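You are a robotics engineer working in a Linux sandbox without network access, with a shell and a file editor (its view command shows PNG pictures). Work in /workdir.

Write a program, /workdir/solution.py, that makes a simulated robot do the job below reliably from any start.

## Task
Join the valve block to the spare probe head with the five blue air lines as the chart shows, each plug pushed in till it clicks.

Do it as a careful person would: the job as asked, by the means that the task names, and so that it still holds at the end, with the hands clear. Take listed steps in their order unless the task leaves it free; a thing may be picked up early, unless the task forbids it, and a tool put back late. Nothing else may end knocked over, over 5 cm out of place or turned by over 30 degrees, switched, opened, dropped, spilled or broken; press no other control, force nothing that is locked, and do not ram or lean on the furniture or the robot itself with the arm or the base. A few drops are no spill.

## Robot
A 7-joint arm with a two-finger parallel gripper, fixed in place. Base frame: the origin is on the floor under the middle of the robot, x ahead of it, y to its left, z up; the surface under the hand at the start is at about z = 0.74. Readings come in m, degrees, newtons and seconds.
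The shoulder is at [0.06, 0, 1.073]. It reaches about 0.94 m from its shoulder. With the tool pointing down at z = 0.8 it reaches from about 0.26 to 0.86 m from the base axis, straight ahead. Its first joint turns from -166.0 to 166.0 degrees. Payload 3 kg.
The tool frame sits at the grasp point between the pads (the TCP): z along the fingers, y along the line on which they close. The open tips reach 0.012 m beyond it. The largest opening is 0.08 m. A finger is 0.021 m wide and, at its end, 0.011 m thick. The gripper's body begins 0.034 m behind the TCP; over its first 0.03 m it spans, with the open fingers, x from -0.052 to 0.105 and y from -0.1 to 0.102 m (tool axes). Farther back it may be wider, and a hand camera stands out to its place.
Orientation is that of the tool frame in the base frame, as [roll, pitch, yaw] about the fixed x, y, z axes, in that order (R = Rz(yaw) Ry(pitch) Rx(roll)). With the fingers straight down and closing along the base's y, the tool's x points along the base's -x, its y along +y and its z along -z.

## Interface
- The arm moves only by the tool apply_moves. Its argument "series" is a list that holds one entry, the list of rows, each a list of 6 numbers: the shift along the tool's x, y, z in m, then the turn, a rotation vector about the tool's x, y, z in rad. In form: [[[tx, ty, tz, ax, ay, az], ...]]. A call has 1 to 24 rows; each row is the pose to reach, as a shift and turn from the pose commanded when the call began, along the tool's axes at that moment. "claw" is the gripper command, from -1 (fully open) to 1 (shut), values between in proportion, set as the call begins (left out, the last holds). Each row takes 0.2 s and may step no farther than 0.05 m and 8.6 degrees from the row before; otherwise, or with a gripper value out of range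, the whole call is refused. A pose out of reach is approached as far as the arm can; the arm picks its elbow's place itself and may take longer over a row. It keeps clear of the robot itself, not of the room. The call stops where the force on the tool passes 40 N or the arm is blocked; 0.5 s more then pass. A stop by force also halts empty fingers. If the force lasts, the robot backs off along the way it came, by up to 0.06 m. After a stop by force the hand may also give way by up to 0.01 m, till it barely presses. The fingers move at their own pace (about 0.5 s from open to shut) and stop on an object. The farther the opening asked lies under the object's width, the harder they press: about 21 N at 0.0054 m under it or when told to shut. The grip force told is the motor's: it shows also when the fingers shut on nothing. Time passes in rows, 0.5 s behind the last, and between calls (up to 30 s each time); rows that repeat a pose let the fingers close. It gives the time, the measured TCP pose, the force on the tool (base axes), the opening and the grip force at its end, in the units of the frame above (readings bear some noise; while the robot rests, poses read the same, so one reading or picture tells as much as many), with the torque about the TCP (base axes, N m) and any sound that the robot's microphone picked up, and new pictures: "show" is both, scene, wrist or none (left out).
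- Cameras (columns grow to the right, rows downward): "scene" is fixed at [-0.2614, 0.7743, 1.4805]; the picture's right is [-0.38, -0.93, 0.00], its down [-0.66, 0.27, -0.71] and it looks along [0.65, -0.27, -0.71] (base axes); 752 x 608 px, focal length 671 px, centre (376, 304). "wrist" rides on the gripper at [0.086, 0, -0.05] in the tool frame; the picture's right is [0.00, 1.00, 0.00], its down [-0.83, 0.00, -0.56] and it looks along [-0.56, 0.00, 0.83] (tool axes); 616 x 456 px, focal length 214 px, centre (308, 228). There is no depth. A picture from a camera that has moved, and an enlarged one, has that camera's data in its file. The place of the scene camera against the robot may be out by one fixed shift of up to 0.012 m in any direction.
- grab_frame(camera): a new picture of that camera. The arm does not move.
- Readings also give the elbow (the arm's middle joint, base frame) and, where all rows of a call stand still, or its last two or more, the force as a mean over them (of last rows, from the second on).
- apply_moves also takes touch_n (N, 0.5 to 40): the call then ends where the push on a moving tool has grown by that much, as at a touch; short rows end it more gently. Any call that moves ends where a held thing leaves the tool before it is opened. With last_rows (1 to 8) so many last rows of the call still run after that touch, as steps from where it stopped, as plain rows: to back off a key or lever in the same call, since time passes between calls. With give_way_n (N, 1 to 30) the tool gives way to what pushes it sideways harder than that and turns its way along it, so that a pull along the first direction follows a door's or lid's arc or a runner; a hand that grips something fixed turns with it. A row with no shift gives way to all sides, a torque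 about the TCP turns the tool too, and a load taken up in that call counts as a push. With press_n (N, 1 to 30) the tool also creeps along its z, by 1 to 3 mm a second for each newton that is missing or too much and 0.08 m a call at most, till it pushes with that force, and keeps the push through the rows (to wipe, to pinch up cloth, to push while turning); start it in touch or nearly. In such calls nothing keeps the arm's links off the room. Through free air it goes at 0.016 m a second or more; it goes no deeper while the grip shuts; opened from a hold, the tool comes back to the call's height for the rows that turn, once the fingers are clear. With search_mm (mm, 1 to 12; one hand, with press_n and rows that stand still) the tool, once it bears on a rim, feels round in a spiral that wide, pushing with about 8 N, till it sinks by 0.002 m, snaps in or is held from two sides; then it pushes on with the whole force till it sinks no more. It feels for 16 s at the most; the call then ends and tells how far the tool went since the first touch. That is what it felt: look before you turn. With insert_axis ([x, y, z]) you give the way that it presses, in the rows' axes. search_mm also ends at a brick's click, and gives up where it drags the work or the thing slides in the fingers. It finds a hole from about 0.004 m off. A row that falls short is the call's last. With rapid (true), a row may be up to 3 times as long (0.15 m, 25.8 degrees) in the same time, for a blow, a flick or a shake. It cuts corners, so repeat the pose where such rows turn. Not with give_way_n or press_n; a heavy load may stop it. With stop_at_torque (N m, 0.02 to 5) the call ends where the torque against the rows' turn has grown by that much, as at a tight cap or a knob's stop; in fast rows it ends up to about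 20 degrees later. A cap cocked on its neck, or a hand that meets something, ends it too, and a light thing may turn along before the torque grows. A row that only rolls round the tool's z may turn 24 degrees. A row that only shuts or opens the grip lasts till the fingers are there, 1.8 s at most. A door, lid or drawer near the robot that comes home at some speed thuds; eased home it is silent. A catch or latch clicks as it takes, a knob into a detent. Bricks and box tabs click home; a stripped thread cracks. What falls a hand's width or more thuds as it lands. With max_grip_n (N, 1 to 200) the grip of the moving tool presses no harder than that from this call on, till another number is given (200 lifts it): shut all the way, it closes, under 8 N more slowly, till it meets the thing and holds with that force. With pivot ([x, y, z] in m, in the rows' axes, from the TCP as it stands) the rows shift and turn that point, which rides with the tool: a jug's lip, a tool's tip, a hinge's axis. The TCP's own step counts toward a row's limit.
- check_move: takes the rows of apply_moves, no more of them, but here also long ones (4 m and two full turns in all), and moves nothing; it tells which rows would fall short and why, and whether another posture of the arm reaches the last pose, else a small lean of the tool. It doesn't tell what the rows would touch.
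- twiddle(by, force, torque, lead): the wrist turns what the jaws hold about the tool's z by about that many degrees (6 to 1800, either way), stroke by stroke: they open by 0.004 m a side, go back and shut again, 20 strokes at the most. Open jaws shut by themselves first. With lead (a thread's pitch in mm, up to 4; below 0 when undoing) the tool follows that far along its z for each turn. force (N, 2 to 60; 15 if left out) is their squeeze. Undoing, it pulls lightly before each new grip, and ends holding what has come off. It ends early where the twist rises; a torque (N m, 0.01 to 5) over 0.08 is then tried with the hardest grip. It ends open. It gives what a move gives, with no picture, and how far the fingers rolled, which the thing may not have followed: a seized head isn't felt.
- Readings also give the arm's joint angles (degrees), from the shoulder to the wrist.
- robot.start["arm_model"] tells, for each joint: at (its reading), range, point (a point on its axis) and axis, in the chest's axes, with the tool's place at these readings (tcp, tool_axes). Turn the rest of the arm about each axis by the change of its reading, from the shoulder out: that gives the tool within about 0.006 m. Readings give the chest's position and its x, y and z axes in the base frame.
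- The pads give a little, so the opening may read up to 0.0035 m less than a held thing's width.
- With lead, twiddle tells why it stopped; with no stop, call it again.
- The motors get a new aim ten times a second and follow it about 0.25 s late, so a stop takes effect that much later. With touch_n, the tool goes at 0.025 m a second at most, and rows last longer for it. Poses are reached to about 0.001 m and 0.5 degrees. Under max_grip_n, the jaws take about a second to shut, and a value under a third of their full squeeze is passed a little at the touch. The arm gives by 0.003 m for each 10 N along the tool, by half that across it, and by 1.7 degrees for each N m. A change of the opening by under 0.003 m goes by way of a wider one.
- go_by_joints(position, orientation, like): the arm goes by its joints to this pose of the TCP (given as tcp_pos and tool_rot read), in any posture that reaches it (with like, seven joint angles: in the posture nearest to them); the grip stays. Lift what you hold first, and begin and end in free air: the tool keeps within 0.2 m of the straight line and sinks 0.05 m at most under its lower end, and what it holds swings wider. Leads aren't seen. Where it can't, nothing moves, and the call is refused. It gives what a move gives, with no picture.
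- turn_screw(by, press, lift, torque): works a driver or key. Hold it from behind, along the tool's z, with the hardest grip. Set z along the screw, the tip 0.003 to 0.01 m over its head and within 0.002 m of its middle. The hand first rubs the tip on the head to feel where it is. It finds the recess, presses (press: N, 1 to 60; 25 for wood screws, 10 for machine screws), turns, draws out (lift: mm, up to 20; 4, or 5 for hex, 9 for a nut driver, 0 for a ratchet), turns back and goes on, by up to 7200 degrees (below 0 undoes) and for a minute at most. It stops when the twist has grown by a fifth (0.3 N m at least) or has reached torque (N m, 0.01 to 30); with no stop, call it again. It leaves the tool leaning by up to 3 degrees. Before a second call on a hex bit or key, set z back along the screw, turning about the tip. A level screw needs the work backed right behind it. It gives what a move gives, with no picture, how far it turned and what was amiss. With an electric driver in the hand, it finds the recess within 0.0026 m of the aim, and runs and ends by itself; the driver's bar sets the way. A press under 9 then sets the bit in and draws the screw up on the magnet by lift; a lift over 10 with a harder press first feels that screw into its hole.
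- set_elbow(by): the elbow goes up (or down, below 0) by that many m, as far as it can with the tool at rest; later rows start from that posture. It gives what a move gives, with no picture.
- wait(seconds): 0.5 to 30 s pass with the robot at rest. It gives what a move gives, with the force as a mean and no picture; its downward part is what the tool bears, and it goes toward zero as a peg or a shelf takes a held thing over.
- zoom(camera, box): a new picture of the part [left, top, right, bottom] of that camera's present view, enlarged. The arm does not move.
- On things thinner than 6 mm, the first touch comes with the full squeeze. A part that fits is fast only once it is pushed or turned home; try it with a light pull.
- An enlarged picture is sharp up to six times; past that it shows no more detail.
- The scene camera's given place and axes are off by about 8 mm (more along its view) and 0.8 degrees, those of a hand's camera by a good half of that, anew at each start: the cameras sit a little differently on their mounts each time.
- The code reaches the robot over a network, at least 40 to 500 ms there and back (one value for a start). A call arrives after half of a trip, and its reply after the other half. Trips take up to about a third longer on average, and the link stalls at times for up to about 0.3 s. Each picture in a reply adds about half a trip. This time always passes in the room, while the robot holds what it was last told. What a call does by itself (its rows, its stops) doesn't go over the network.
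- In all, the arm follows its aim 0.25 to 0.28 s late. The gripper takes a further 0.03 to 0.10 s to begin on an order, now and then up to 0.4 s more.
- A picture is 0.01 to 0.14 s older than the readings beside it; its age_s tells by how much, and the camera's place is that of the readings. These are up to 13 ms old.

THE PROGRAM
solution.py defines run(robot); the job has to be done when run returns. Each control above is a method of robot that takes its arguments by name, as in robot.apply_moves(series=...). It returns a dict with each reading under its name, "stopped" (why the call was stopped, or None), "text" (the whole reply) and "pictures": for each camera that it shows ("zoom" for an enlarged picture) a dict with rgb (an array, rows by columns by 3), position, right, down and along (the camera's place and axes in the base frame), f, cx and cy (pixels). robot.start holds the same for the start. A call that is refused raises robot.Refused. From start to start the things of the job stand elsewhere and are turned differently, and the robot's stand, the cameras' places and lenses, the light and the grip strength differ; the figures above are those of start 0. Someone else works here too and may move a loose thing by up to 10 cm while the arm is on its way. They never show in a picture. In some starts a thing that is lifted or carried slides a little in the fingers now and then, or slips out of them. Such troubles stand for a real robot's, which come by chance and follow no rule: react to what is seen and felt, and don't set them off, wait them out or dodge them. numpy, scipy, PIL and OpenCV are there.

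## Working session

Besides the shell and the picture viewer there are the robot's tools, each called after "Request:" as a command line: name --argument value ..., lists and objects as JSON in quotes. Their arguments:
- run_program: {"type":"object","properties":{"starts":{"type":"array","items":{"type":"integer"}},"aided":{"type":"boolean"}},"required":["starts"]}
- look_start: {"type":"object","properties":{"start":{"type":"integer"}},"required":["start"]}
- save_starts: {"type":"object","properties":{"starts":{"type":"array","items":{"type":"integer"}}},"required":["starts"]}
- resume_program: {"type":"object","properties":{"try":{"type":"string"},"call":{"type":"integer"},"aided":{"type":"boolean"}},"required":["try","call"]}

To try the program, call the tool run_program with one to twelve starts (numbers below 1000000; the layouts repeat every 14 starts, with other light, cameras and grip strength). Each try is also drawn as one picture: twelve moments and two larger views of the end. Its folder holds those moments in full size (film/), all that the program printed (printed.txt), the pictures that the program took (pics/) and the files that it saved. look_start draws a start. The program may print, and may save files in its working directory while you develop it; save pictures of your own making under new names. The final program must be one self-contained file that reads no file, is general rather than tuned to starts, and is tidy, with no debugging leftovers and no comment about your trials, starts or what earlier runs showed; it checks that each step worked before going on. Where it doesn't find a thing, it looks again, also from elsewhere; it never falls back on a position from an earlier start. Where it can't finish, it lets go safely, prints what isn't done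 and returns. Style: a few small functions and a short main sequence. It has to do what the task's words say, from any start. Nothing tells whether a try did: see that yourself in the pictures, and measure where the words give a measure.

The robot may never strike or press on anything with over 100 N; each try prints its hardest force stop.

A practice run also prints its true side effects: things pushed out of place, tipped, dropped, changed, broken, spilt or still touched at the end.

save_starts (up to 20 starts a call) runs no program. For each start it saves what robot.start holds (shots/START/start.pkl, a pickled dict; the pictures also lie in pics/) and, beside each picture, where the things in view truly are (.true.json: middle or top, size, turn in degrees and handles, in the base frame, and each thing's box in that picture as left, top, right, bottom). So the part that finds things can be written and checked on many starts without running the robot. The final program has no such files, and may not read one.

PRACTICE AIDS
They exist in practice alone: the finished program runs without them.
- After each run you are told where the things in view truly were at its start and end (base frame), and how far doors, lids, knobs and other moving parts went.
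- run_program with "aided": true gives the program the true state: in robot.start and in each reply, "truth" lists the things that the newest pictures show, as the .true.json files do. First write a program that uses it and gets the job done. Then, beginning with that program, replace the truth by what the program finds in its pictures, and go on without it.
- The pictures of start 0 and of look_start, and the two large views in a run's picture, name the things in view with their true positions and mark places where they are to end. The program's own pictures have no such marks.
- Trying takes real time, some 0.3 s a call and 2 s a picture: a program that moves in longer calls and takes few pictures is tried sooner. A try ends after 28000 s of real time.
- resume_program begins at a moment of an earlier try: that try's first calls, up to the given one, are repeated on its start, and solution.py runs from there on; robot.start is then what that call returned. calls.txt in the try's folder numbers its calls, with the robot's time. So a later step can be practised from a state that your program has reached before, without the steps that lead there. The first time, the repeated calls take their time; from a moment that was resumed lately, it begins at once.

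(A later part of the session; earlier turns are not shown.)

View /workdir/v/a.png

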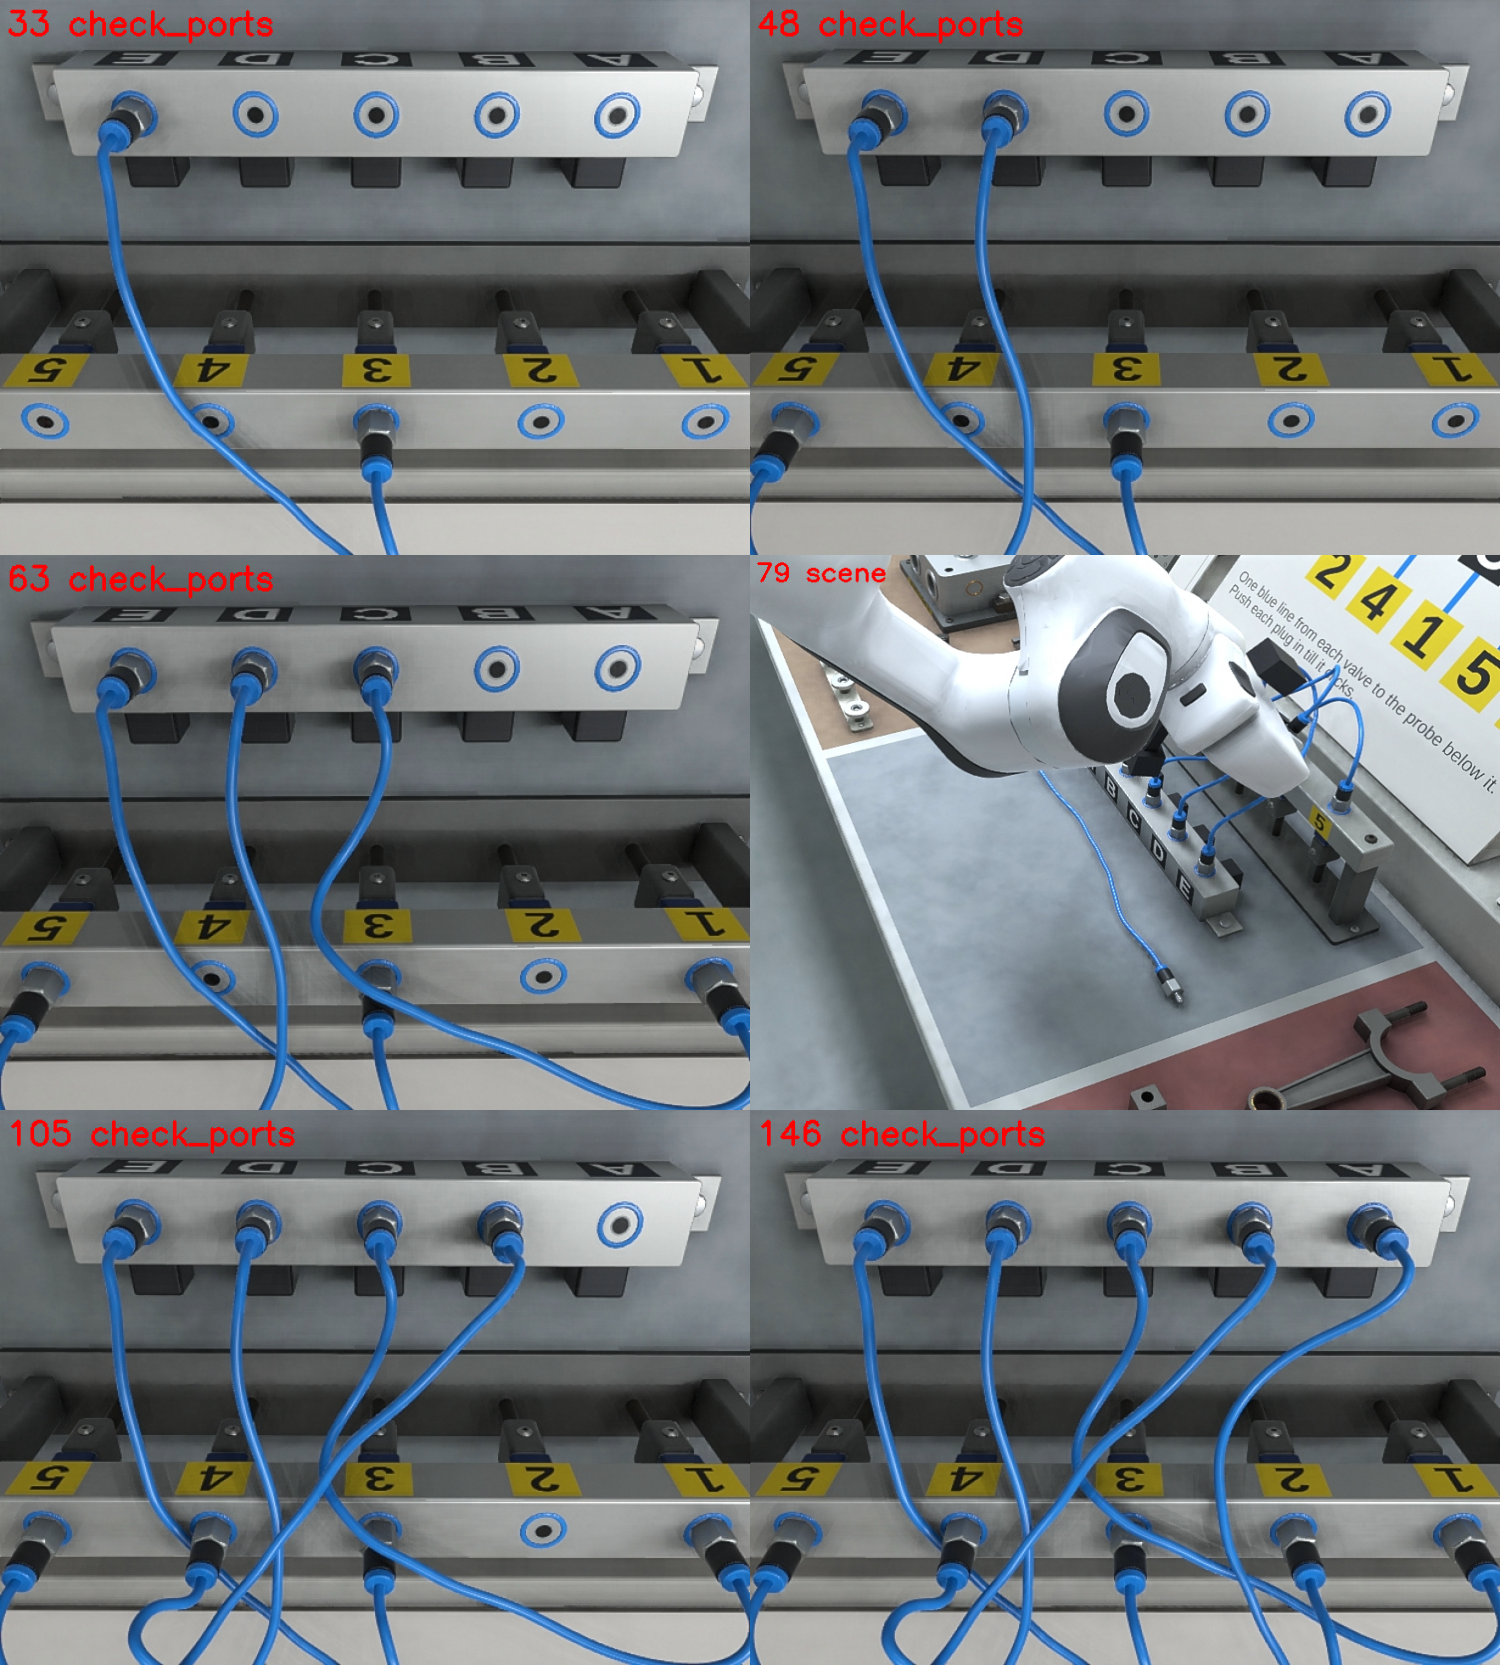

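```bash
cd /workdir && wc -l src/*.py && cat src/a_head.py src/b_view.py
```

```text
  114 src/a_head.py
  164 src/b_view.py
  158 src/c_arm.py
   92 src/d_plugs.py
  136 src/e_room.py
   52 src/f_setup.py
  367 src/g_job.py
 1083 total
"""Joins the valve block to the probe head with the five air lines, as the chart shows.

Work is done in the bench frame: its origin lies on the bench under the middle valve,
x runs along the valves, y toward the probe head and z up. Lengths are in metres and
angles in degrees. A tool pose is [x, y, z, azimuth, lean, roll]: the hand's camera is on
the side of the azimuth, and the fingers lean that way from straight down.
"""
from dataclasses import dataclass
from itertools import product

import cv2
import numpy as np
from scipy import ndimage
from scipy.optimize import least_squares, linear_sum_assignment
from scipy.spatial import cKDTree
from scipy.spatial.transform import Rotation

X, Y, Z = np.eye(3)
BENCH_HEIGHT = 0.74
PORT_NAMES = "ABCDE12345"
PORTS = np.array([[0.048 * k, 0.0, 0.036] for k in range(-2, 3)]
                 + [[0.064 * k, 0.095, 0.112] for k in range(-2, 3)])
RING_RADIUS = 0.008

# A plug is placed by its grip point, on its axis in the black sleeve.
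# Pieces of its outline: what lies inside, from and to where along the axis, at which radius,
# from and to which angle off the line of sight, and whether it faces the tip (1), the hose (-1) or aside.
OUTLINE = ([(kind, along, radius, (angle, angle), 0) for angle in (-87, 87) for kind, along, radius in (
    ("blue", (-0.0082, -0.0062), 0.0055), ("dark", (-0.004, 0.0005), 0.0059),
    ("dark", (0.0010, 0.0055), 0.0059), ("metal", (0.022, 0.026), 0.0023))]
    + [("blue", (-0.005, -0.005), 0.0059, (a - 10, a + 10), 1) for a in (-52, -26, 0, 26, 52)]
    + [("blue", (-0.0089, -0.0089), 0.0055, (a - 15, a + 15), -1) for a in (-50, 50)]
    + [("dark", (0.0071, 0.0071), 0.0068, (-30, 30), 1), ("metal", (0.0287, 0.0287), 0.0004, (-90, 90), 1)])
TIP, LYING_HEIGHT, HOSE = 0.029, 0.0063, 0.31

CAMERA_PLACE = np.array([0.086, 0.0, -0.05])
CAMERA_AXES = np.array([[0.0, 1.0, 0.0], [-0.827, 0.0, -0.562], [-0.562, 0.0, 0.827]])
CAMERA_TILT = 34.2
FRONT = -90.0
REST = np.array([0, -0.14, 0.3, FRONT, 0, 0])
OPENING = 0.022
# The bearings from a valve at which a line's far end is laid down, and how far its plug then points off them.
BEARINGS, SKEW = (-112, -56), -33
# Where the tip is tried on a port: nearer to the hand, and aside.
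TRIALS = np.array([(0, 0), (-2.8, 0), (2.8, 0), (-5.5, -0.7), (5.5, 0.7), (-1.5, 2), (1.5, -2), (-8.2, 0.7), (8.2, -0.7)]) / 1000

# Boxes by two corners: the fixture, what stands around the mat, and the hand in the tool's axes.
FIXTURE = [((-0.127, -0.018, 0), (0.127, 0.037, 0.036)), ((-0.147, -0.013, 0), (0.147, 0.013, 0.008)),
           ((-0.183, 0.078, 0), (0.183, 0.112, 0.113)), ((-0.192, 0.068, 0), (0.192, 0.122, 0.006))]
SURROUNDINGS = [((-1, 0.15, 0), (1, 1, 0.08)), ((-1, 0.19, 0), (1, 1, 0.2)), ((-1, 0.24, 0), (1, 1, 1)),
                ((-1, -0.27, 0), (-0.255, 1, 0.036)), ((-1, -0.02, 0), (-0.25, 1, 0.05)),
                ((0.262, -0.27, 0), (1, 1, 0.036)), ((-1, -0.1, 0), (-0.35, 1, 0.2)), ((0.35, -0.27, 0), (1, 1, 0.16))]
HAND = [((-0.024, -0.102, -0.10), (0.024, 0.102, -0.036)), ((0.085, -0.014, -0.08), (0.109, 0.014, -0.047)),
        ((0.0, -0.012, -0.08), (0.09, 0.012, -0.05)), ((-0.052, -0.02, -0.10), (-0.024, 0.102, -0.05)),
        ((-0.045, -0.045, -0.28), (0.045, 0.045, -0.10))]
FINGERS = [((-0.0105, -0.026, -0.008), (0.0105, 0.026, 0.012)), ((-0.0105, -0.039, -0.036), (0.0105, 0.039, -0.008))]


class Setback(Exception):
    """A step did not work out."""


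@dataclass
class Plug:
    point: np.ndarray
    axis: np.ndarray
    score: float = 1.0


def unit(v):
    return np.asarray(v, float) / np.linalg.norm(v, axis=-1, keepdims=True)


def level(azimuth):
    """The level direction at this many degrees from x."""
    a = np.radians(azimuth)
    return np.stack([np.cos(a), np.sin(a), np.zeros_like(a)], -1)


def azimuth_of(v):
    return np.degrees(np.arctan2(v[1], v[0]))


def wrapped(angle):
    return (angle + 180) % 360 - 180


def turn(axis, degrees):
    return Rotation.from_rotvec(np.radians(degrees) * np.asarray(axis, float)).as_matrix()


def pose_at(point, azimuth, lean, roll=0.0):
    return np.r_[point, azimuth, lean, roll]


def axes_of(pose):
    return Rotation.from_euler("xyz", [180 + pose[5], -pose[4], pose[3]], degrees=True).as_matrix()


def pose_from(point, axes):
    roll, pitch, yaw = Rotation.from_matrix(axes).as_euler("xyz", degrees=True)
    return pose_at(point, yaw, -pitch, wrapped(roll - 180))


def shifted(pose, shift):
    return np.r_[pose[:3] + shift, pose[3:]]


def viewpoint(target, distance, azimuth, tilt):
    """The pose in which the hand's camera looks at target, tilted toward azimuth from straight above."""
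    pose = pose_at(target, azimuth, CAMERA_TILT - tilt)
    return shifted(pose, -axes_of(pose) @ (CAMERA_PLACE + distance * CAMERA_AXES[2]))


# ---------------------------------------------------------------- pictures

class View:
    """A picture and its camera; axes holds the rows right, down and along."""

    def __init__(self, rgb, place, axes, focal, centre):
        self.rgb, self.place, self.axes, self.focal, self.centre = rgb, place, axes, focal, centre
        colour = rgb.astype(np.float32)
        tint = (colour[..., 2] - colour[..., 0]) / (colour[..., 2] + colour[..., 0] + 20)
        self.tint = tint - np.float32(np.median(np.append(tint[np.abs(tint) < 0.22], 0)))
        self.light = np.percentile(colour.max(2), 60)
        blue = np.clip((self.tint - 0.12) / 0.24, 0, 1)
        dark = np.clip((0.62 - colour.max(2) / self.light) / 0.2, 0, 1) * (1 - blue)
        self.blue, self.dark = (cv2.GaussianBlur(image.astype(np.float32), (0, 0), 0.6) for image in (blue, dark))

    def project(self, points):
        local = (points - self.place) @ self.axes.T
        return self.centre + self.focal * local[..., :2] / np.maximum(local[..., 2:], 1e-3)

    def on_level(self, pixels, height):
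        rays = (pixels - self.centre) / self.focal @ self.axes[:2] + self.axes[2]
        return self.place + rays * (height - self.place[2]) / np.minimum(rays[..., 2:], -1e-3)

    def sample(self, image, points):
        """The image's values at a two-dimensional array of points; 0 outside the picture."""
        pixels = (self.project(points) - 0.5).astype(np.float32)
        return cv2.remap(image, pixels[..., 0], pixels[..., 1], cv2.INTER_LINEAR)


def patch(centre, across, up, half_width, half_height, step):
    """A grid of points in a plane, as rows from the top."""
    a = np.arange(-round(half_width / step), round(half_width / step) + 1) * step
    b = np.arange(round(half_height / step), -round(half_height / step) - 1, -1) * step
    return centre + a[None, :, None] * across + b[:, None, None] * up


def remounted(place, axes, mount):
    """A camera's place and axes after a shift and turn along its own axes."""
    return place + mount[:3] @ axes, Rotation.from_rotvec(mount[3:]).as_matrix() @ axes


# ---------------------------------------------------------------- the fixture

def ring_response(tint, step):
    """High where a level picture shows a blue ring with no blue in or around it."""
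    def around(radius):
        shifts = level(np.arange(0.0, 360, 30))[:, :2] * radius / step
        return np.stack([cv2.warpAffine(tint, np.c_[np.eye(2), s], tint.shape[::-1]) for s in shifts])
    on = around(RING_RADIUS)
    return np.minimum(np.sort(on - around(0.013), 0)[2:8].mean(0), np.sort(on, 0)[3] - cv2.blur(tint, (3, 3)))


def port_row_guesses(peaks, ports):
    """Origins and x axes under which two of the peaks are ports of this row."""
    pitch = ports[1, 0] - ports[0, 0]
    for a in peaks:
        for b in peaks:
            n = round(np.linalg.norm(b - a) / pitch)
            if 2 <= n <= 4 and abs(np.linalg.norm(b - a) - n * pitch) < 0.006:
                axes = turn(Z, azimuth_of(b - a))
                for first in range(5 - n):
                    yield ((a + b) / 2 - axes @ (ports[first] + ports[first + n]) / 2), axes


def find_fixture(view, height, step=0.0015, reach=0.6):
    """Origin and axes of the bench frame in the view's frame."""
    middle = view.on_level(view.centre, height)
    responses, guesses = [], []
    for ports in (PORTS[:5], PORTS[5:]):
        grid = patch(middle + ports[0, 2] * Z, X, Y, reach, reach, step)
        response = ring_response(view.sample(view.tint, grid), step)
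        responses.append(ndimage.maximum_filter(response, 7))
        tops = (response == responses[-1]) & (response > 0.02)
        guesses += port_row_guesses(grid[tops][np.argsort(-response[tops])[:12]], ports)

    def support(guess):
        cells = ((guess[0] + PORTS @ guess[1].T - middle)[:, :2] * [1, -1] + reach) / step
        cells = np.clip(np.round(cells).astype(int), 0, len(responses[0]) - 1)
        found = np.array([responses[k // 5][row, col] for k, (col, row) in enumerate(cells)])
        return np.clip(found / 0.06, 0, 1).sum() + 0.1 * found.sum()

    best = max(guesses, key=support, default=None)
    if best is None or support(best) < 5.5:
        raise Setback("the valve block and the probe head are not in view")
    return best


def ring_pixel(view, port, step=0.00025):
    """Where the picture shows the middle of the ring expected near port, or None."""
    grid = patch(port, X, Y, 0.023, 0.023, step)
    radius = np.linalg.norm(patch(np.zeros(3), X, Y, 0.012, 0.012, step), axis=2)
    model = np.exp(-((radius - RING_RADIUS) / 0.0012) ** 2).astype(np.float32)
    match = cv2.matchTemplate(view.sample(view.tint, grid), model, cv2.TM_CCOEFF_NORMED)
    if match.max() < 0.72:
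        return None
    row, col = ndimage.center_of_mass(np.maximum(match - 0.85 * match.max(), 0))
    return view.project(port + step * ((col - len(match) // 2) * X - (row - len(match) // 2) * Y))


def is_open(view, port):
    """Whether the port shows its dark bore."""
    middles = patch(port, X, Y, 0.002, 0.002, 0.0005).reshape(-1, 1, 3)
    red = view.rgb[..., 0].astype(np.float32)
    bore, rim = (view.sample(red, middles + radius * level(np.arange(0.0, 360, 30))) + 5 for radius in (0.001, 0.005))
    return np.max(np.sort(rim, 1)[:, 2] / bore.max(1)) > 1.7


def calibrate(views):
    """The hand camera's mount error and the true ports, from rings seen in several poses."""
    seen = [(view, k, ring_pixel(view, port)) for view in views for k, port in enumerate(PORTS)]
    seen = [s for s in seen if s[2] is not None]
    if len(seen) < 5 * len(views):
        raise Setback("too few ports are in view")

    def ports_of(q):
        return np.vstack([PORTS[:5] @ turn(Z, q[9]).T + q[6:9], PORTS[5:] @ turn(Z, q[13]).T + q[10:13]])

    def misfit(q):
        ports, errors = ports_of(q), []
        for view, k, pixel in seen:
            place, axes = remounted(view.place, view.axes, q[:6])
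            local = axes @ (ports[k] - place)
            errors += list((view.centre + view.focal * local[:2] / local[2] - pixel) / 0.3)
        return np.r_[errors, q[:3] / 0.004, q[3:6] / 0.008, (q[8] - q[12]) / 0.001]

    fit = least_squares(misfit, np.zeros(14), loss="soft_l1", x_scale=[1e-3] * 9 + [0.1] + [1e-3] * 3 + [0.1])
    log("calibrate", len(seen), np.round(np.std(fit.fun), 2), np.round(fit.x * 1000, 1))  # dev
    if np.median(np.abs(fit.fun)) > 2:
        raise Setback("the views of the ports disagree")
    return fit.x[:6], ports_of(fit.x)


# ---------------------------------------------------------------- the chart

def digits(view, plane):
    """The digits on the five yellow tiles in this plane, from the left, each as a small picture."""
    colour = view.sample(view.rgb, plane).astype(np.float32)
    yellow = view.sample(view.tint, plane) < -0.28
    tiles, count = ndimage.label(ndimage.binary_fill_holes(ndimage.binary_closing(yellow, np.ones((3, 13)))))
    sizes = np.bincount(tiles.ravel(), minlength=6)[1:]
    largest = np.argsort(-sizes)[:5]
    if count < 5 or sizes[largest[-1]] < 0.4 * sizes[largest[0]]:
        raise Setback("five yellow tiles are not in view")
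    pictures = []
    for k in sorted(largest + 1, key=lambda k: np.nonzero(tiles == k)[1].mean()):
        inside = ndimage.binary_erosion(tiles == k, iterations=2)
        ink = inside & (colour.max(2) < 0.62 * np.percentile(colour[inside, 0], 80))
        rows, cols = np.nonzero(ink)
        scale = 8 / max(rows.std(), 1)
        warp = np.array([[scale, 0, 20 - scale * cols.mean()], [0, scale, 20 - scale * rows.mean()]])
        pictures.append(cv2.GaussianBlur(cv2.warpAffine(ink.astype(np.float32), warp, (40, 40)), (0, 0), 1).ravel())
    return np.array(pictures)


def match_digits(chart, labels):
    """For each of the chart's digits, which of the labels it is."""
    likeness = np.nan_to_num(np.corrcoef(chart, labels)[:5, 5:])
    order = linear_sum_assignment(-likeness)[1]
    log("digits", order + 1, np.round(likeness[range(5), order], 2), np.round(np.sort(likeness, 1)[:, -2], 2))  # dev
    if np.sum(likeness.argmax(1) == order) < 4 or np.median(likeness[range(5), order]) < 0.8:
        raise Setback("the chart's digits are unclear")
    return order
```

```bash
cd /workdir && cat src/c_arm.py src/d_plugs.py
```

```text
# ---------------------------------------------------------------- the arm

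def claw_for(gap):
    return 1 - gap / 0.04


class Arm:
    """The robot, commanded and read in the bench frame."""

    def __init__(self, robot):
        self.robot, self.reply, self.sounds = robot, robot.start, []
        self.lens = robot.start["pictures"]["wrist"]
        self.mount = np.zeros(6)
        self.origin, self.frame = np.zeros(3), np.eye(3)
        self.aim = self.pose

    def shift_frame(self, origin, axes):
        """Takes a new frame, given in the present one."""
        self.origin, self.frame = self.origin + self.frame @ origin, self.frame @ axes
        self.aim = pose_from((self.aim[:3] - origin) @ axes, axes.T @ axes_of(self.aim))

    @property
    def pose(self):
        axes = Rotation.from_euler("xyz", self.reply["tool_rot"], degrees=True).as_matrix()
        return pose_from((self.reply["tcp_pos"] - self.origin) @ self.frame, self.frame.T @ axes)

    @property
    def force(self):
        return np.array(self.reply.get("mean force", self.reply["wrist_force"])) @ self.frame

    @property
    def gap(self):
        return self.reply["finger_gap"]

    @property
    def trouble(self):
        """Why the last call ended early or fell short, or None."""
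        return self.reply["stopped"] or ("out of reach" if "out of reach" in self.reply["text"] else None)

    def unwound(self, pose):
        """The pose with its azimuth counted from the robot's side, so that the wrist stays in its range."""
        home = azimuth_of(-self.origin @ self.frame - pose[:3])
        return np.r_[pose[:3], home + wrapped(pose[3] - home), pose[4:]]

    def series(self, poses):
        """The poses as rows counted from the aim; a turn goes on past half a circle without a jump."""
        axes, twist, rows = axes_of(self.aim), np.zeros(3), []
        for pose in poses:
            short = Rotation.from_matrix(axes.T @ axes_of(pose)).as_rotvec()
            long = short * (1 - 2 * np.pi / max(np.linalg.norm(short), 1e-9))
            twist = short if np.linalg.norm(short - twist) <= np.linalg.norm(long - twist) else long
            rows.append(np.r_[(pose[:3] - self.aim[:3]) @ axes, twist].tolist())
        return [rows]

    def note(self, reply, aim):
        """Takes in a reply; the aim is kept while the tool follows it, as rows count from the aim."""
        self.reply = reply
        self.sounds += [line for line in reply["text"].splitlines() if line.startswith("heard")]
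        miss = self.pose - aim
        miss[3:] = wrapped(miss[3:])
        self.aim = aim + miss * (1 if self.trouble else 0.1 * (np.linalg.norm(self.force) < 3))
        log_reply(self, miss)  # dev

    def run_rows(self, poses, **options):
        self.note(self.robot.apply_moves(series=self.series(poses), **options), poses[-1])
        return self.trouble

    def path(self, waypoints, step, angle=8):
        poses, here = [], self.unwound(self.aim)
        for there in map(self.unwound, waypoints):
            change = np.abs(there - here)
            count = max(np.linalg.norm(change[:3]) / step, (np.hypot(*change[3:5]) + change[5]) / angle, 1)
            poses += list(np.linspace(here, there, int(np.ceil(count)) + 1)[1:])
            here = there
        return poses

    def move(self, *waypoints, step=0.045, **options):
        """Goes through the waypoints; returns why it stopped early, or None."""
        poses = self.path(waypoints, step)
        poses.append(poses[-1])
        for first in range(0, len(poses), 24):
            if self.run_rows(poses[first:first + 24], **options):
                break
        return self.trouble

    def reaches(self, *waypoints):
        try:
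            return "fall short" not in self.robot.check_move(series=self.series(self.path(waypoints, 1.0, 70)))["text"]
        except self.robot.Refused:
            return False

    def first_in_reach(self, ways):
        """The first of the ways that the arm can go, or else the last."""
        return next((way for way in ways[:-1] if self.reaches(*way)), ways[-1])

    def go(self, *waypoints, slack=0.004, **options):
        """A move that has to arrive."""
        if self.move(*waypoints, **options):
            miss = self.pose - waypoints[-1]
            if np.linalg.norm(miss[:3]) > slack or np.abs(wrapped(miss[3:])).max() > 750 * slack:
                raise Setback(f"a move fell short ({self.trouble})")

    def swing_to(self, pose):
        """Goes by the joints to a pose in free air, into the posture with the elbow up and the wrist amid its range."""
        position = self.origin + self.frame @ pose[:3]
        orientation = Rotation.from_matrix(self.frame @ axes_of(pose)).as_euler("xyz", degrees=True)
        posture = [float(azimuth_of(position)), 10, 0, 115, 0, 65, 0]
        try:
            self.note(self.robot.go_by_joints(position=position.tolist(), orientation=orientation.tolist(), like=posture), pose)
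        except self.robot.Refused:
            self.move(pose)

    def straighten(self):
        """Brings the elbow up again if it has wandered aside."""
        if abs(self.reply["joint angles"][2]) > 25:
            self.move(REST)
            self.swing_to(REST)

    def nudge(self, shift, **options):
        self.run_rows([shifted(self.aim, shift * share) for share in (0.5, 1, 1, 1)], **options)

    def creep(self, pose):
        """A short move that is counted from where the tool truly is."""
        self.nudge(pose[:3] - self.pose[:3])

    def rise(self, height):
        self.move(shifted(self.aim, max(height - self.aim[2], 0.01) * Z), step=0.02)

    def open_to(self, gap):
        for _ in range(3):
            self.nudge(0 * Z, claw=claw_for(gap))
            if not self.reply["stopped"]:
                break

    def heard(self, sound):
        """How often this sound has been heard so far."""
        return sum(line.count(sound) for line in self.sounds)

    def view_of(self, picture, mount):
        axes = np.array([picture["right"], picture["down"], picture["along"]])
        place, axes = remounted(np.array(picture["position"]), axes, mount)
        return View(picture["rgb"], (place - self.origin) @ self.frame, axes @ self.frame,
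                    picture["f"], np.array([picture["cx"], picture["cy"]]))

    def look(self, points, margin):
        """An enlarged picture of these points, with a margin around them, from the hand's camera."""
        size = np.array(self.lens["rgb"].shape[1::-1])
        local = ((np.atleast_2d(points) - self.pose[:3]) @ axes_of(self.pose) - CAMERA_PLACE) @ CAMERA_AXES.T
        spots = np.vstack([(local[:, :2] + s) / np.maximum(local[:, 2:], 0.02) for s in (-margin, margin)])
        pixels = size / 2 + self.lens["f"] * spots
        box = size * np.clip((np.ptp(pixels, axis=0) / size).max(), 1 / 6, 1)
        corner = np.clip((pixels.min(0) + pixels.max(0) - box) / 2, 0, size - box)
        reply = self.robot.zoom(camera="wrist", box=[int(v) for v in np.r_[corner, corner + box]])
        view = self.view_of(reply["pictures"]["zoom"], self.mount)
        record(self, view, reply)  # dev
        return view


# ---------------------------------------------------------------- plugs

def plug_likeness(view, points, axes):
    """For each of the points and each of the axes, how well a plug there explains the picture."""
    blue, dark = view.blue, view.dark
    points, axes = points[:, None], axes[None]
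    side = unit(np.cross(axes, view.place - points))
    top = np.cross(side, axes)

    def mean(image, along, radius, *angles):
        spots = [points + s * axes + radius * (np.cos(a) * top + np.sin(a) * side)
                 for s in along for a in np.radians(angles)]
        return np.mean([view.sample(image, spot) for spot in spots], 0)

    collet = np.minimum(mean(blue, [-0.007], 0.0055, -45, -25), mean(blue, [-0.007], 0.0055, 25, 45))
    sleeve = np.prod([np.max([mean(dark, [-0.003, 0.0, 0.003], 0.006, way * angle) for angle in (15, 35, 55)], 0)
                      for way in (-1, 1)], 0)
    nut = 1 - mean(np.maximum(blue, dark), [0.011, 0.015], 0.007, -25, 0, 25)
    hose = mean(blue, [-0.016, -0.020], 0.001, -90, 90)
    beside = 1 - mean(dark, [-0.007, 0.001], 0.0105, -90, 90)
    return collet * sleeve * (0.3 + 0.7 * nut) * (0.5 + 0.5 * hose) * (0.5 + 0.5 * beside)


def spot_plugs(view, centre, half_width, half_depth):
    """The plugs that lie about level in this area, likeliest first."""
    grid = patch(centre, X, Y, half_width, half_depth, 0.001)
    near = ndimage.maximum_filter(cv2.blur(view.sample(view.blue, grid), (3, 3)), 21) > 0.5
    points = grid[near & (cv2.blur(view.sample(view.dark, grid), (5, 5)) > 0.5)][:30000]
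    if len(points) == 0:
        return []
    axes = level(np.arange(0.0, 360, 10))
    likeness = np.vstack([plug_likeness(view, part, axes) for part in np.array_split(points, 1 + len(points) // 3000)])
    plugs = []
    for k in np.argsort(-likeness.max(1)):
        if likeness[k].max() < 0.15:
            break
        if all(np.linalg.norm(points[k] - plug.point) > 0.010 for plug in plugs):
            plugs.append(Plug(points[k], axes[likeness[k].argmax()], likeness[k].max()))
    return plugs


def outline(plug, view):
    """For each piece of the plug's outline, a few points on it and its outward direction."""
    _, along, radius, angles, way = (np.array(column) for column in zip(*OUTLINE))
    along, angles = np.linspace(*along.T, 7).T, np.radians(np.linspace(*angles.T, 7).T)
    eye = view.place - plug.point
    side = unit(np.cross(plug.axis, eye))
    facing = np.where((way < 0) & (eye @ plug.axis < along[:, 0]), -radius, radius)
    local = np.dstack([along, radius[:, None] * np.sin(angles), facing[:, None] * np.cos(angles)])
    outward = np.where(way[:, None], way[:, None] * plug.axis, np.sign(angles[:, :1]) * side)
    return plug.point + local @ [plug.axis, side, np.cross(side, plug.axis)], outward


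def nearest_edges(view, plug, reach):
    """For each piece of the outline, the pixel of the edge found within reach, its normal and its strength."""
    pieces, outward = outline(plug, view)
    offsets = np.arange(-reach - 0.0008, reach + 0.0008, 0.00004)
    found = []
    for (kind, *_), points, way in zip(OUTLINE, pieces, outward):
        colour = view.sample(view.rgb, points[:, None] + offsets[:, None] * way).mean(0) / view.light
        slope = ndimage.gaussian_filter1d(colour, 4, axis=0, order=1, mode="nearest") * 10
        edge = {"blue": slope[:, 0] - slope[:, 2], "dark": 1.5 * slope[:, 0], "metal": np.abs(slope[:, 0])}[kind]
        peaks = np.where(edge == ndimage.maximum_filter1d(edge, 5), edge, 0)
        k = np.argmax(np.sqrt(np.maximum(peaks, 0)) * np.exp(-(offsets / reach) ** 2 / 2))
        here, beside = (view.project(points + (offsets[k] + more) * way).mean(0) for more in (0, 0.001))
        found.append([*here, *(beside - here) / np.sum((beside - here) ** 2), np.clip(peaks[k] / 0.12, 0, 1)])
    return np.array(found)


def fit_plug(views, start, trust):
    """The plug's pose by its edges in the views; trust is how far its x, y, z, heading and pitch may be off."""
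    side = unit(np.cross(start.axis, Z))
    tilts = np.array([side, np.cross(side, start.axis)])

    def posed(q):
        return Plug(start.point + q[:3], unit(start.axis + q[3:] @ tilts))

    def gaps(q):
        middles = np.vstack([view.project(outline(posed(q), view)[0]).mean(1) for view in views])
        return np.sum((middles - edges[:, :2]) * edges[:, 2:4], 1)

    q = np.zeros(5)
    for reach in (0.003, 0.0015, 0.0008, 0.0004):
        edges = np.vstack([nearest_edges(view, posed(q), reach) for view in views])
        q = least_squares(lambda q: np.r_[edges[:, 4] * gaps(q) / (200 * reach), q / trust * 0.0004 / reach],
                          q, loss="cauchy", x_scale=[1e-3] * 3 + [0.05] * 2, max_nfev=12).x
    plug = posed(q)
    plug.score = np.mean(edges[:, 4] * (np.abs(gaps(q)) < 0.3))
    plug.gaps = gaps(q), edges[:, 4]  # dev
    return plug
```

```bash
cd /workdir && cat src/e_room.py src/f_setup.py
```

```text
# ---------------------------------------------------------------- room for the hand

def box_points(boxes, step):
    return np.array([point for low, high in boxes for point in product(
        *(np.linspace(a, b, 2 + int((b - a) / step)) for a, b in zip(low, high)))])


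HAND_POINTS = box_points(HAND + FINGERS, 0.017)


def distance_to(boxes, points):
    low, high = np.array(boxes).transpose(1, 0, 2)
    return np.linalg.norm(np.maximum(np.maximum(low - points[:, None], points[:, None] - high), 0), axis=2).min()


def hand_room(pose, boxes):
    """How far the hand keeps from the boxes."""
    return distance_to(boxes, pose[:3] + HAND_POINTS @ axes_of(pose).T)


def room_among(clutter, pose):
    """How far the hand keeps from the clutter's points."""
    return distance_to(HAND + FINGERS, (clutter - pose[:3]) @ axes_of(pose))


def above_bench(pose, margin):
    lowest = pose[2] + (HAND_POINTS @ axes_of(pose).T)[:, 2].min()
    return shifted(pose, max(margin - lowest, 0) * Z)


def grasp_of(plug):
    """The leaning grasp from which a quarter turn of the hand stands the plug on its tip."""
    pitch = np.degrees(np.arcsin(plug.axis[2]))
    up = np.cross(plug.axis, unit(np.cross(Z, plug.axis)))
    point = plug.point + 0.009 * up - 0.0018 * plug.axis
    return above_bench(pose_at(point, azimuth_of(plug.axis), 45 + np.clip(pitch, -15, 6)), 0)


def other_grasps(plug, course):
    """Grasps of the plug or its hose that serve only to move it, each with how awkward it is."""
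    spots = [(plug.point + along * plug.axis, plug.axis, 0) for along in (0.002, 0.012)]
    spots += [(course[k], course[k - 1] - course[k + 1], k / 10) for k in (4, 7, 10) if k + 1 < len(course)]
    for (point, axis, cost), flip, yaw, lean, roll in product(spots, (0, 180), (0, -20, 20), (0, -20, 15, 30), (0, -12, 12)):
        pose = pose_at(point, azimuth_of(axis) + flip + yaw, lean, roll)
        awkwardness = cost + abs(yaw) / 40 + abs(roll) / 24 + abs(lean) / 200
        yield above_bench(shifted(pose, -0.005 * axes_of(pose)[:, 2]), 0.002), awkwardness


def upright(held, tip, azimuth):
    """The pose that holds the plug tip down at this point, with the hand toward azimuth."""
    axes = axes_of(pose_at(tip, azimuth, -45))
    axes = Rotation.align_vectors([-Z], [axes @ held.axis])[0].as_matrix() @ axes
    return pose_from(tip - axes @ (held.point + TIP * held.axis), axes)


def lying(held, place):
    """The pose that lays the held plug down like place."""
    way = np.sign(held.axis[0])
    lean = np.clip(np.degrees(np.arctan2(way * held.axis[2], way * held.axis[0])), -20, 45)
    pose = pose_at(place.point, azimuth_of(way * place.axis), lean)
    return above_bench(shifted(pose, 0.002 * Z - axes_of(pose) @ held.point), 0.002)


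def places_around(anchor, bearings, skew, boxes):
    """Places on the mat where a plug can be taken well, with its hose running toward the anchor."""
    places = [Plug(anchor * [1, 1, 0] + radius * level(bearing) + LYING_HEIGHT * Z, level(bearing + skew))
              for bearing, radius in product(np.arange(*bearings, 4.0), np.arange(0.15, 0.2, 0.006))]
    return [place for place in places
            if place.point[1] > -0.205 and abs(place.point[0]) < 0.19 and hand_room(grasp_of(place), boxes) > 0.015]


def clearness(place, clutter, wish):
    """High for a place that leaves the fingers room and lies near the point wished for."""
    return min(room_among(clutter, grasp_of(place)), 0.018) - 0.05 * np.linalg.norm(place.point - wish)


# ---------------------------------------------------------------- what lies on the mat

class Survey:
    """The loose plugs and the hoses that some views of the mat show."""
    MIDDLE, REACH = np.array([0.0, -0.10, 0.0]), (0.31, 0.20)

    def __init__(self, views, boxes):
        self.views, self.plugs = views, []
        found = [plug for view in views for plug in spot_plugs(view, self.MIDDLE + LYING_HEIGHT * Z, *self.REACH)
                 if distance_to(boxes, np.linspace(plug.point, view.place, 120)) > 0.003]
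        for plug in sorted(found, key=lambda plug: -plug.score):
            if plug.score > 0.3 and all(np.linalg.norm(plug.point - other.point) > 0.011 for other in self.plugs):
                self.plugs.append(plug)
        grid = patch(self.MIDDLE + 0.003 * Z, X, Y, *self.REACH, 0.0015)
        self.hoses = grid[self.blue_at(grid) > 0.6]
        self.courses = {id(plug): self.traced(plug) for plug in self.plugs}
        log("survey", *self.plugs)  # dev

    def blue_at(self, points):
        return np.max([view.sample(view.blue, points) for view in self.views], 0)

    def course(self, plug):
        return self.courses[id(plug)]

    def traced(self, plug, step=0.004):
        """The way that the plug's hose takes, as it appears on the level of the mat."""
        start = (plug.point - 0.012 * plug.axis) * [1, 1, 0] + 0.003 * Z
        paths, headings, gains = start[None, None], np.array([azimuth_of(-plug.axis)]), np.zeros(1)
        bends = np.array([-18, -10, -4, 0, 4, 10, 18])
        for k in range(round((HOSE - 0.02) / step)):
            turned = headings[:, None] + bends
            ends = paths[:, -1:] + step * level(turned)
            gained = (gains[:, None] + 0.97 ** k * (self.blue_at(ends) - (bends / 20) ** 2)).ravel()
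            order = np.argsort(-gained)
            cells = np.round(np.c_[ends.reshape(-1, 3) / 0.001, turned.ravel() / 5])[order]
            kept = order[np.sort(np.unique(cells, axis=0, return_index=True)[1])[:120]]
            paths = np.concatenate([paths[kept // len(bends)], ends.reshape(-1, 1, 3)[kept]], 1)
            headings, gains = turned.ravel()[kept], gained[kept]
        lost = np.convolve(self.blue_at(paths[:1])[0] < 0.3, np.ones(4), "valid") == 4
        return paths[0, :max(np.argmax(np.append(lost, True)), 1)]

    def leads_to(self, plug, port):
        """Whether the plug's hose runs to the plug that stands in this port."""
        course = cKDTree(self.course(plug))
        tops = [view.on_level(view.project(port + rise * Z), 0.003) for view in self.views for rise in (0.03, 0.05)]
        return course.query(tops)[0].min() < 0.022

    def clutter(self, plug, lifted):
        """Points on all that lies here, but for this plug's end of its line or, if it is lifted, the whole line."""
        course = self.course(plug)
        collar = patch(plug.point - 0.006 * plug.axis, plug.axis, np.cross(Z, plug.axis), 0.006, 0.003, 0.003).reshape(-1, 3)
        gone = np.vstack([collar, course if lifted else course[:18]])
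        points = [self.hoses[cKDTree(gone[:, :2]).query(self.hoses[:, :2])[0] > 0.006][::2], [[0, 1, 0]]]
        for other in self.plugs:
            if other is not plug and not (lifted and np.linalg.norm(other.point - gone[-1]) < 0.045):
                middle = other.point + 0.008 * other.axis + 0.005 * Z
                points.append(patch(middle, other.axis, np.cross(Z, other.axis), 0.018, 0.006, 0.003).reshape(-1, 3))
        return np.vstack(points)


# ---------------------------------------------------------------- getting ready

def first_that_works(step, variants):
    """The step's result with the first of the variants under which it meets no setback."""
    for variant in variants[:-1]:
        try:
            return step(*variant)
        except Setback as why:
            print(f"Looking again: {why}.")
    return step(*variants[-1])


def find_bench(arm):
    """Sets the arm's frame on the fixture, calibrates the hand's camera there and returns the ports."""
    def from_afar(bearing):
        if bearing is None:
            return find_fixture(arm.view_of(arm.robot.start["pictures"]["scene"], np.zeros(6)), BENCH_HEIGHT)
        target = 0.6 * level(bearing) + BENCH_HEIGHT * Z
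        arm.swing_to(viewpoint(target, 0.42, bearing + 180, 25))
        return find_fixture(arm.look(target, 0.25), BENCH_HEIGHT)

    def from_near(swing, further):
        arm.swing_to(REST)
        arm.move(viewpoint(middle, 0.26 + further, FRONT + swing, 30))
        arm.shift_frame(*find_fixture(arm.look(PORTS, 0.06 + further), 0.0, reach=0.3))
        views = []
        for azimuth, tilt, distance in ((-45, 25, 0.22), (0, 48, 0.24), (45, 25, 0.22), (0, 20, 0.22)):
            arm.go(viewpoint(middle, distance + further, FRONT + swing + azimuth, tilt), slack=0.04)
            views.append(arm.look(PORTS, 0.02))
        return calibrate(views)

    middle = PORTS.mean(0)
    arm.rise(BENCH_HEIGHT + 0.25)
    arm.shift_frame(*first_that_works(from_afar, [(None,), (50,), (15,), (85,), (-20,), (-55,)]))
    arm.mount, ports = first_that_works(from_near, [(0, 0), (15, 0.03), (-15, 0.06)])
    origin, axes = ports[:5].mean(0) - PORTS[2], turn(Z, azimuth_of(ports[4] - ports[0]))
    arm.shift_frame(origin, axes)
    return (ports - origin) @ axes


def read_chart(arm):
    """For each valve from the left, the index of the port that the chart gives it."""
    def from_there(swing, tilt, distance):
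        arm.move(viewpoint(np.array([0.02, 0.15, 0.14]), distance, FRONT + swing, tilt))
        views = [arm.look(plane[::10, ::10].reshape(-1, 3), 0.01) for plane in planes]
        return 5 + match_digits(*map(digits, views, planes))

    planes = (patch(np.array([0.03, 0.23, 0.197]), X, unit([0, 0.63, 1]), 0.22, 0.06, 0.001),
              patch(np.array([0.0, 0.08, 0.098]), X, Z, 0.16, 0.018, 0.0005))
    return first_that_works(from_there, [(0, 58, 0.32), (-20, 64, 0.30), (20, 52, 0.30), (0, 68, 0.38)])
```

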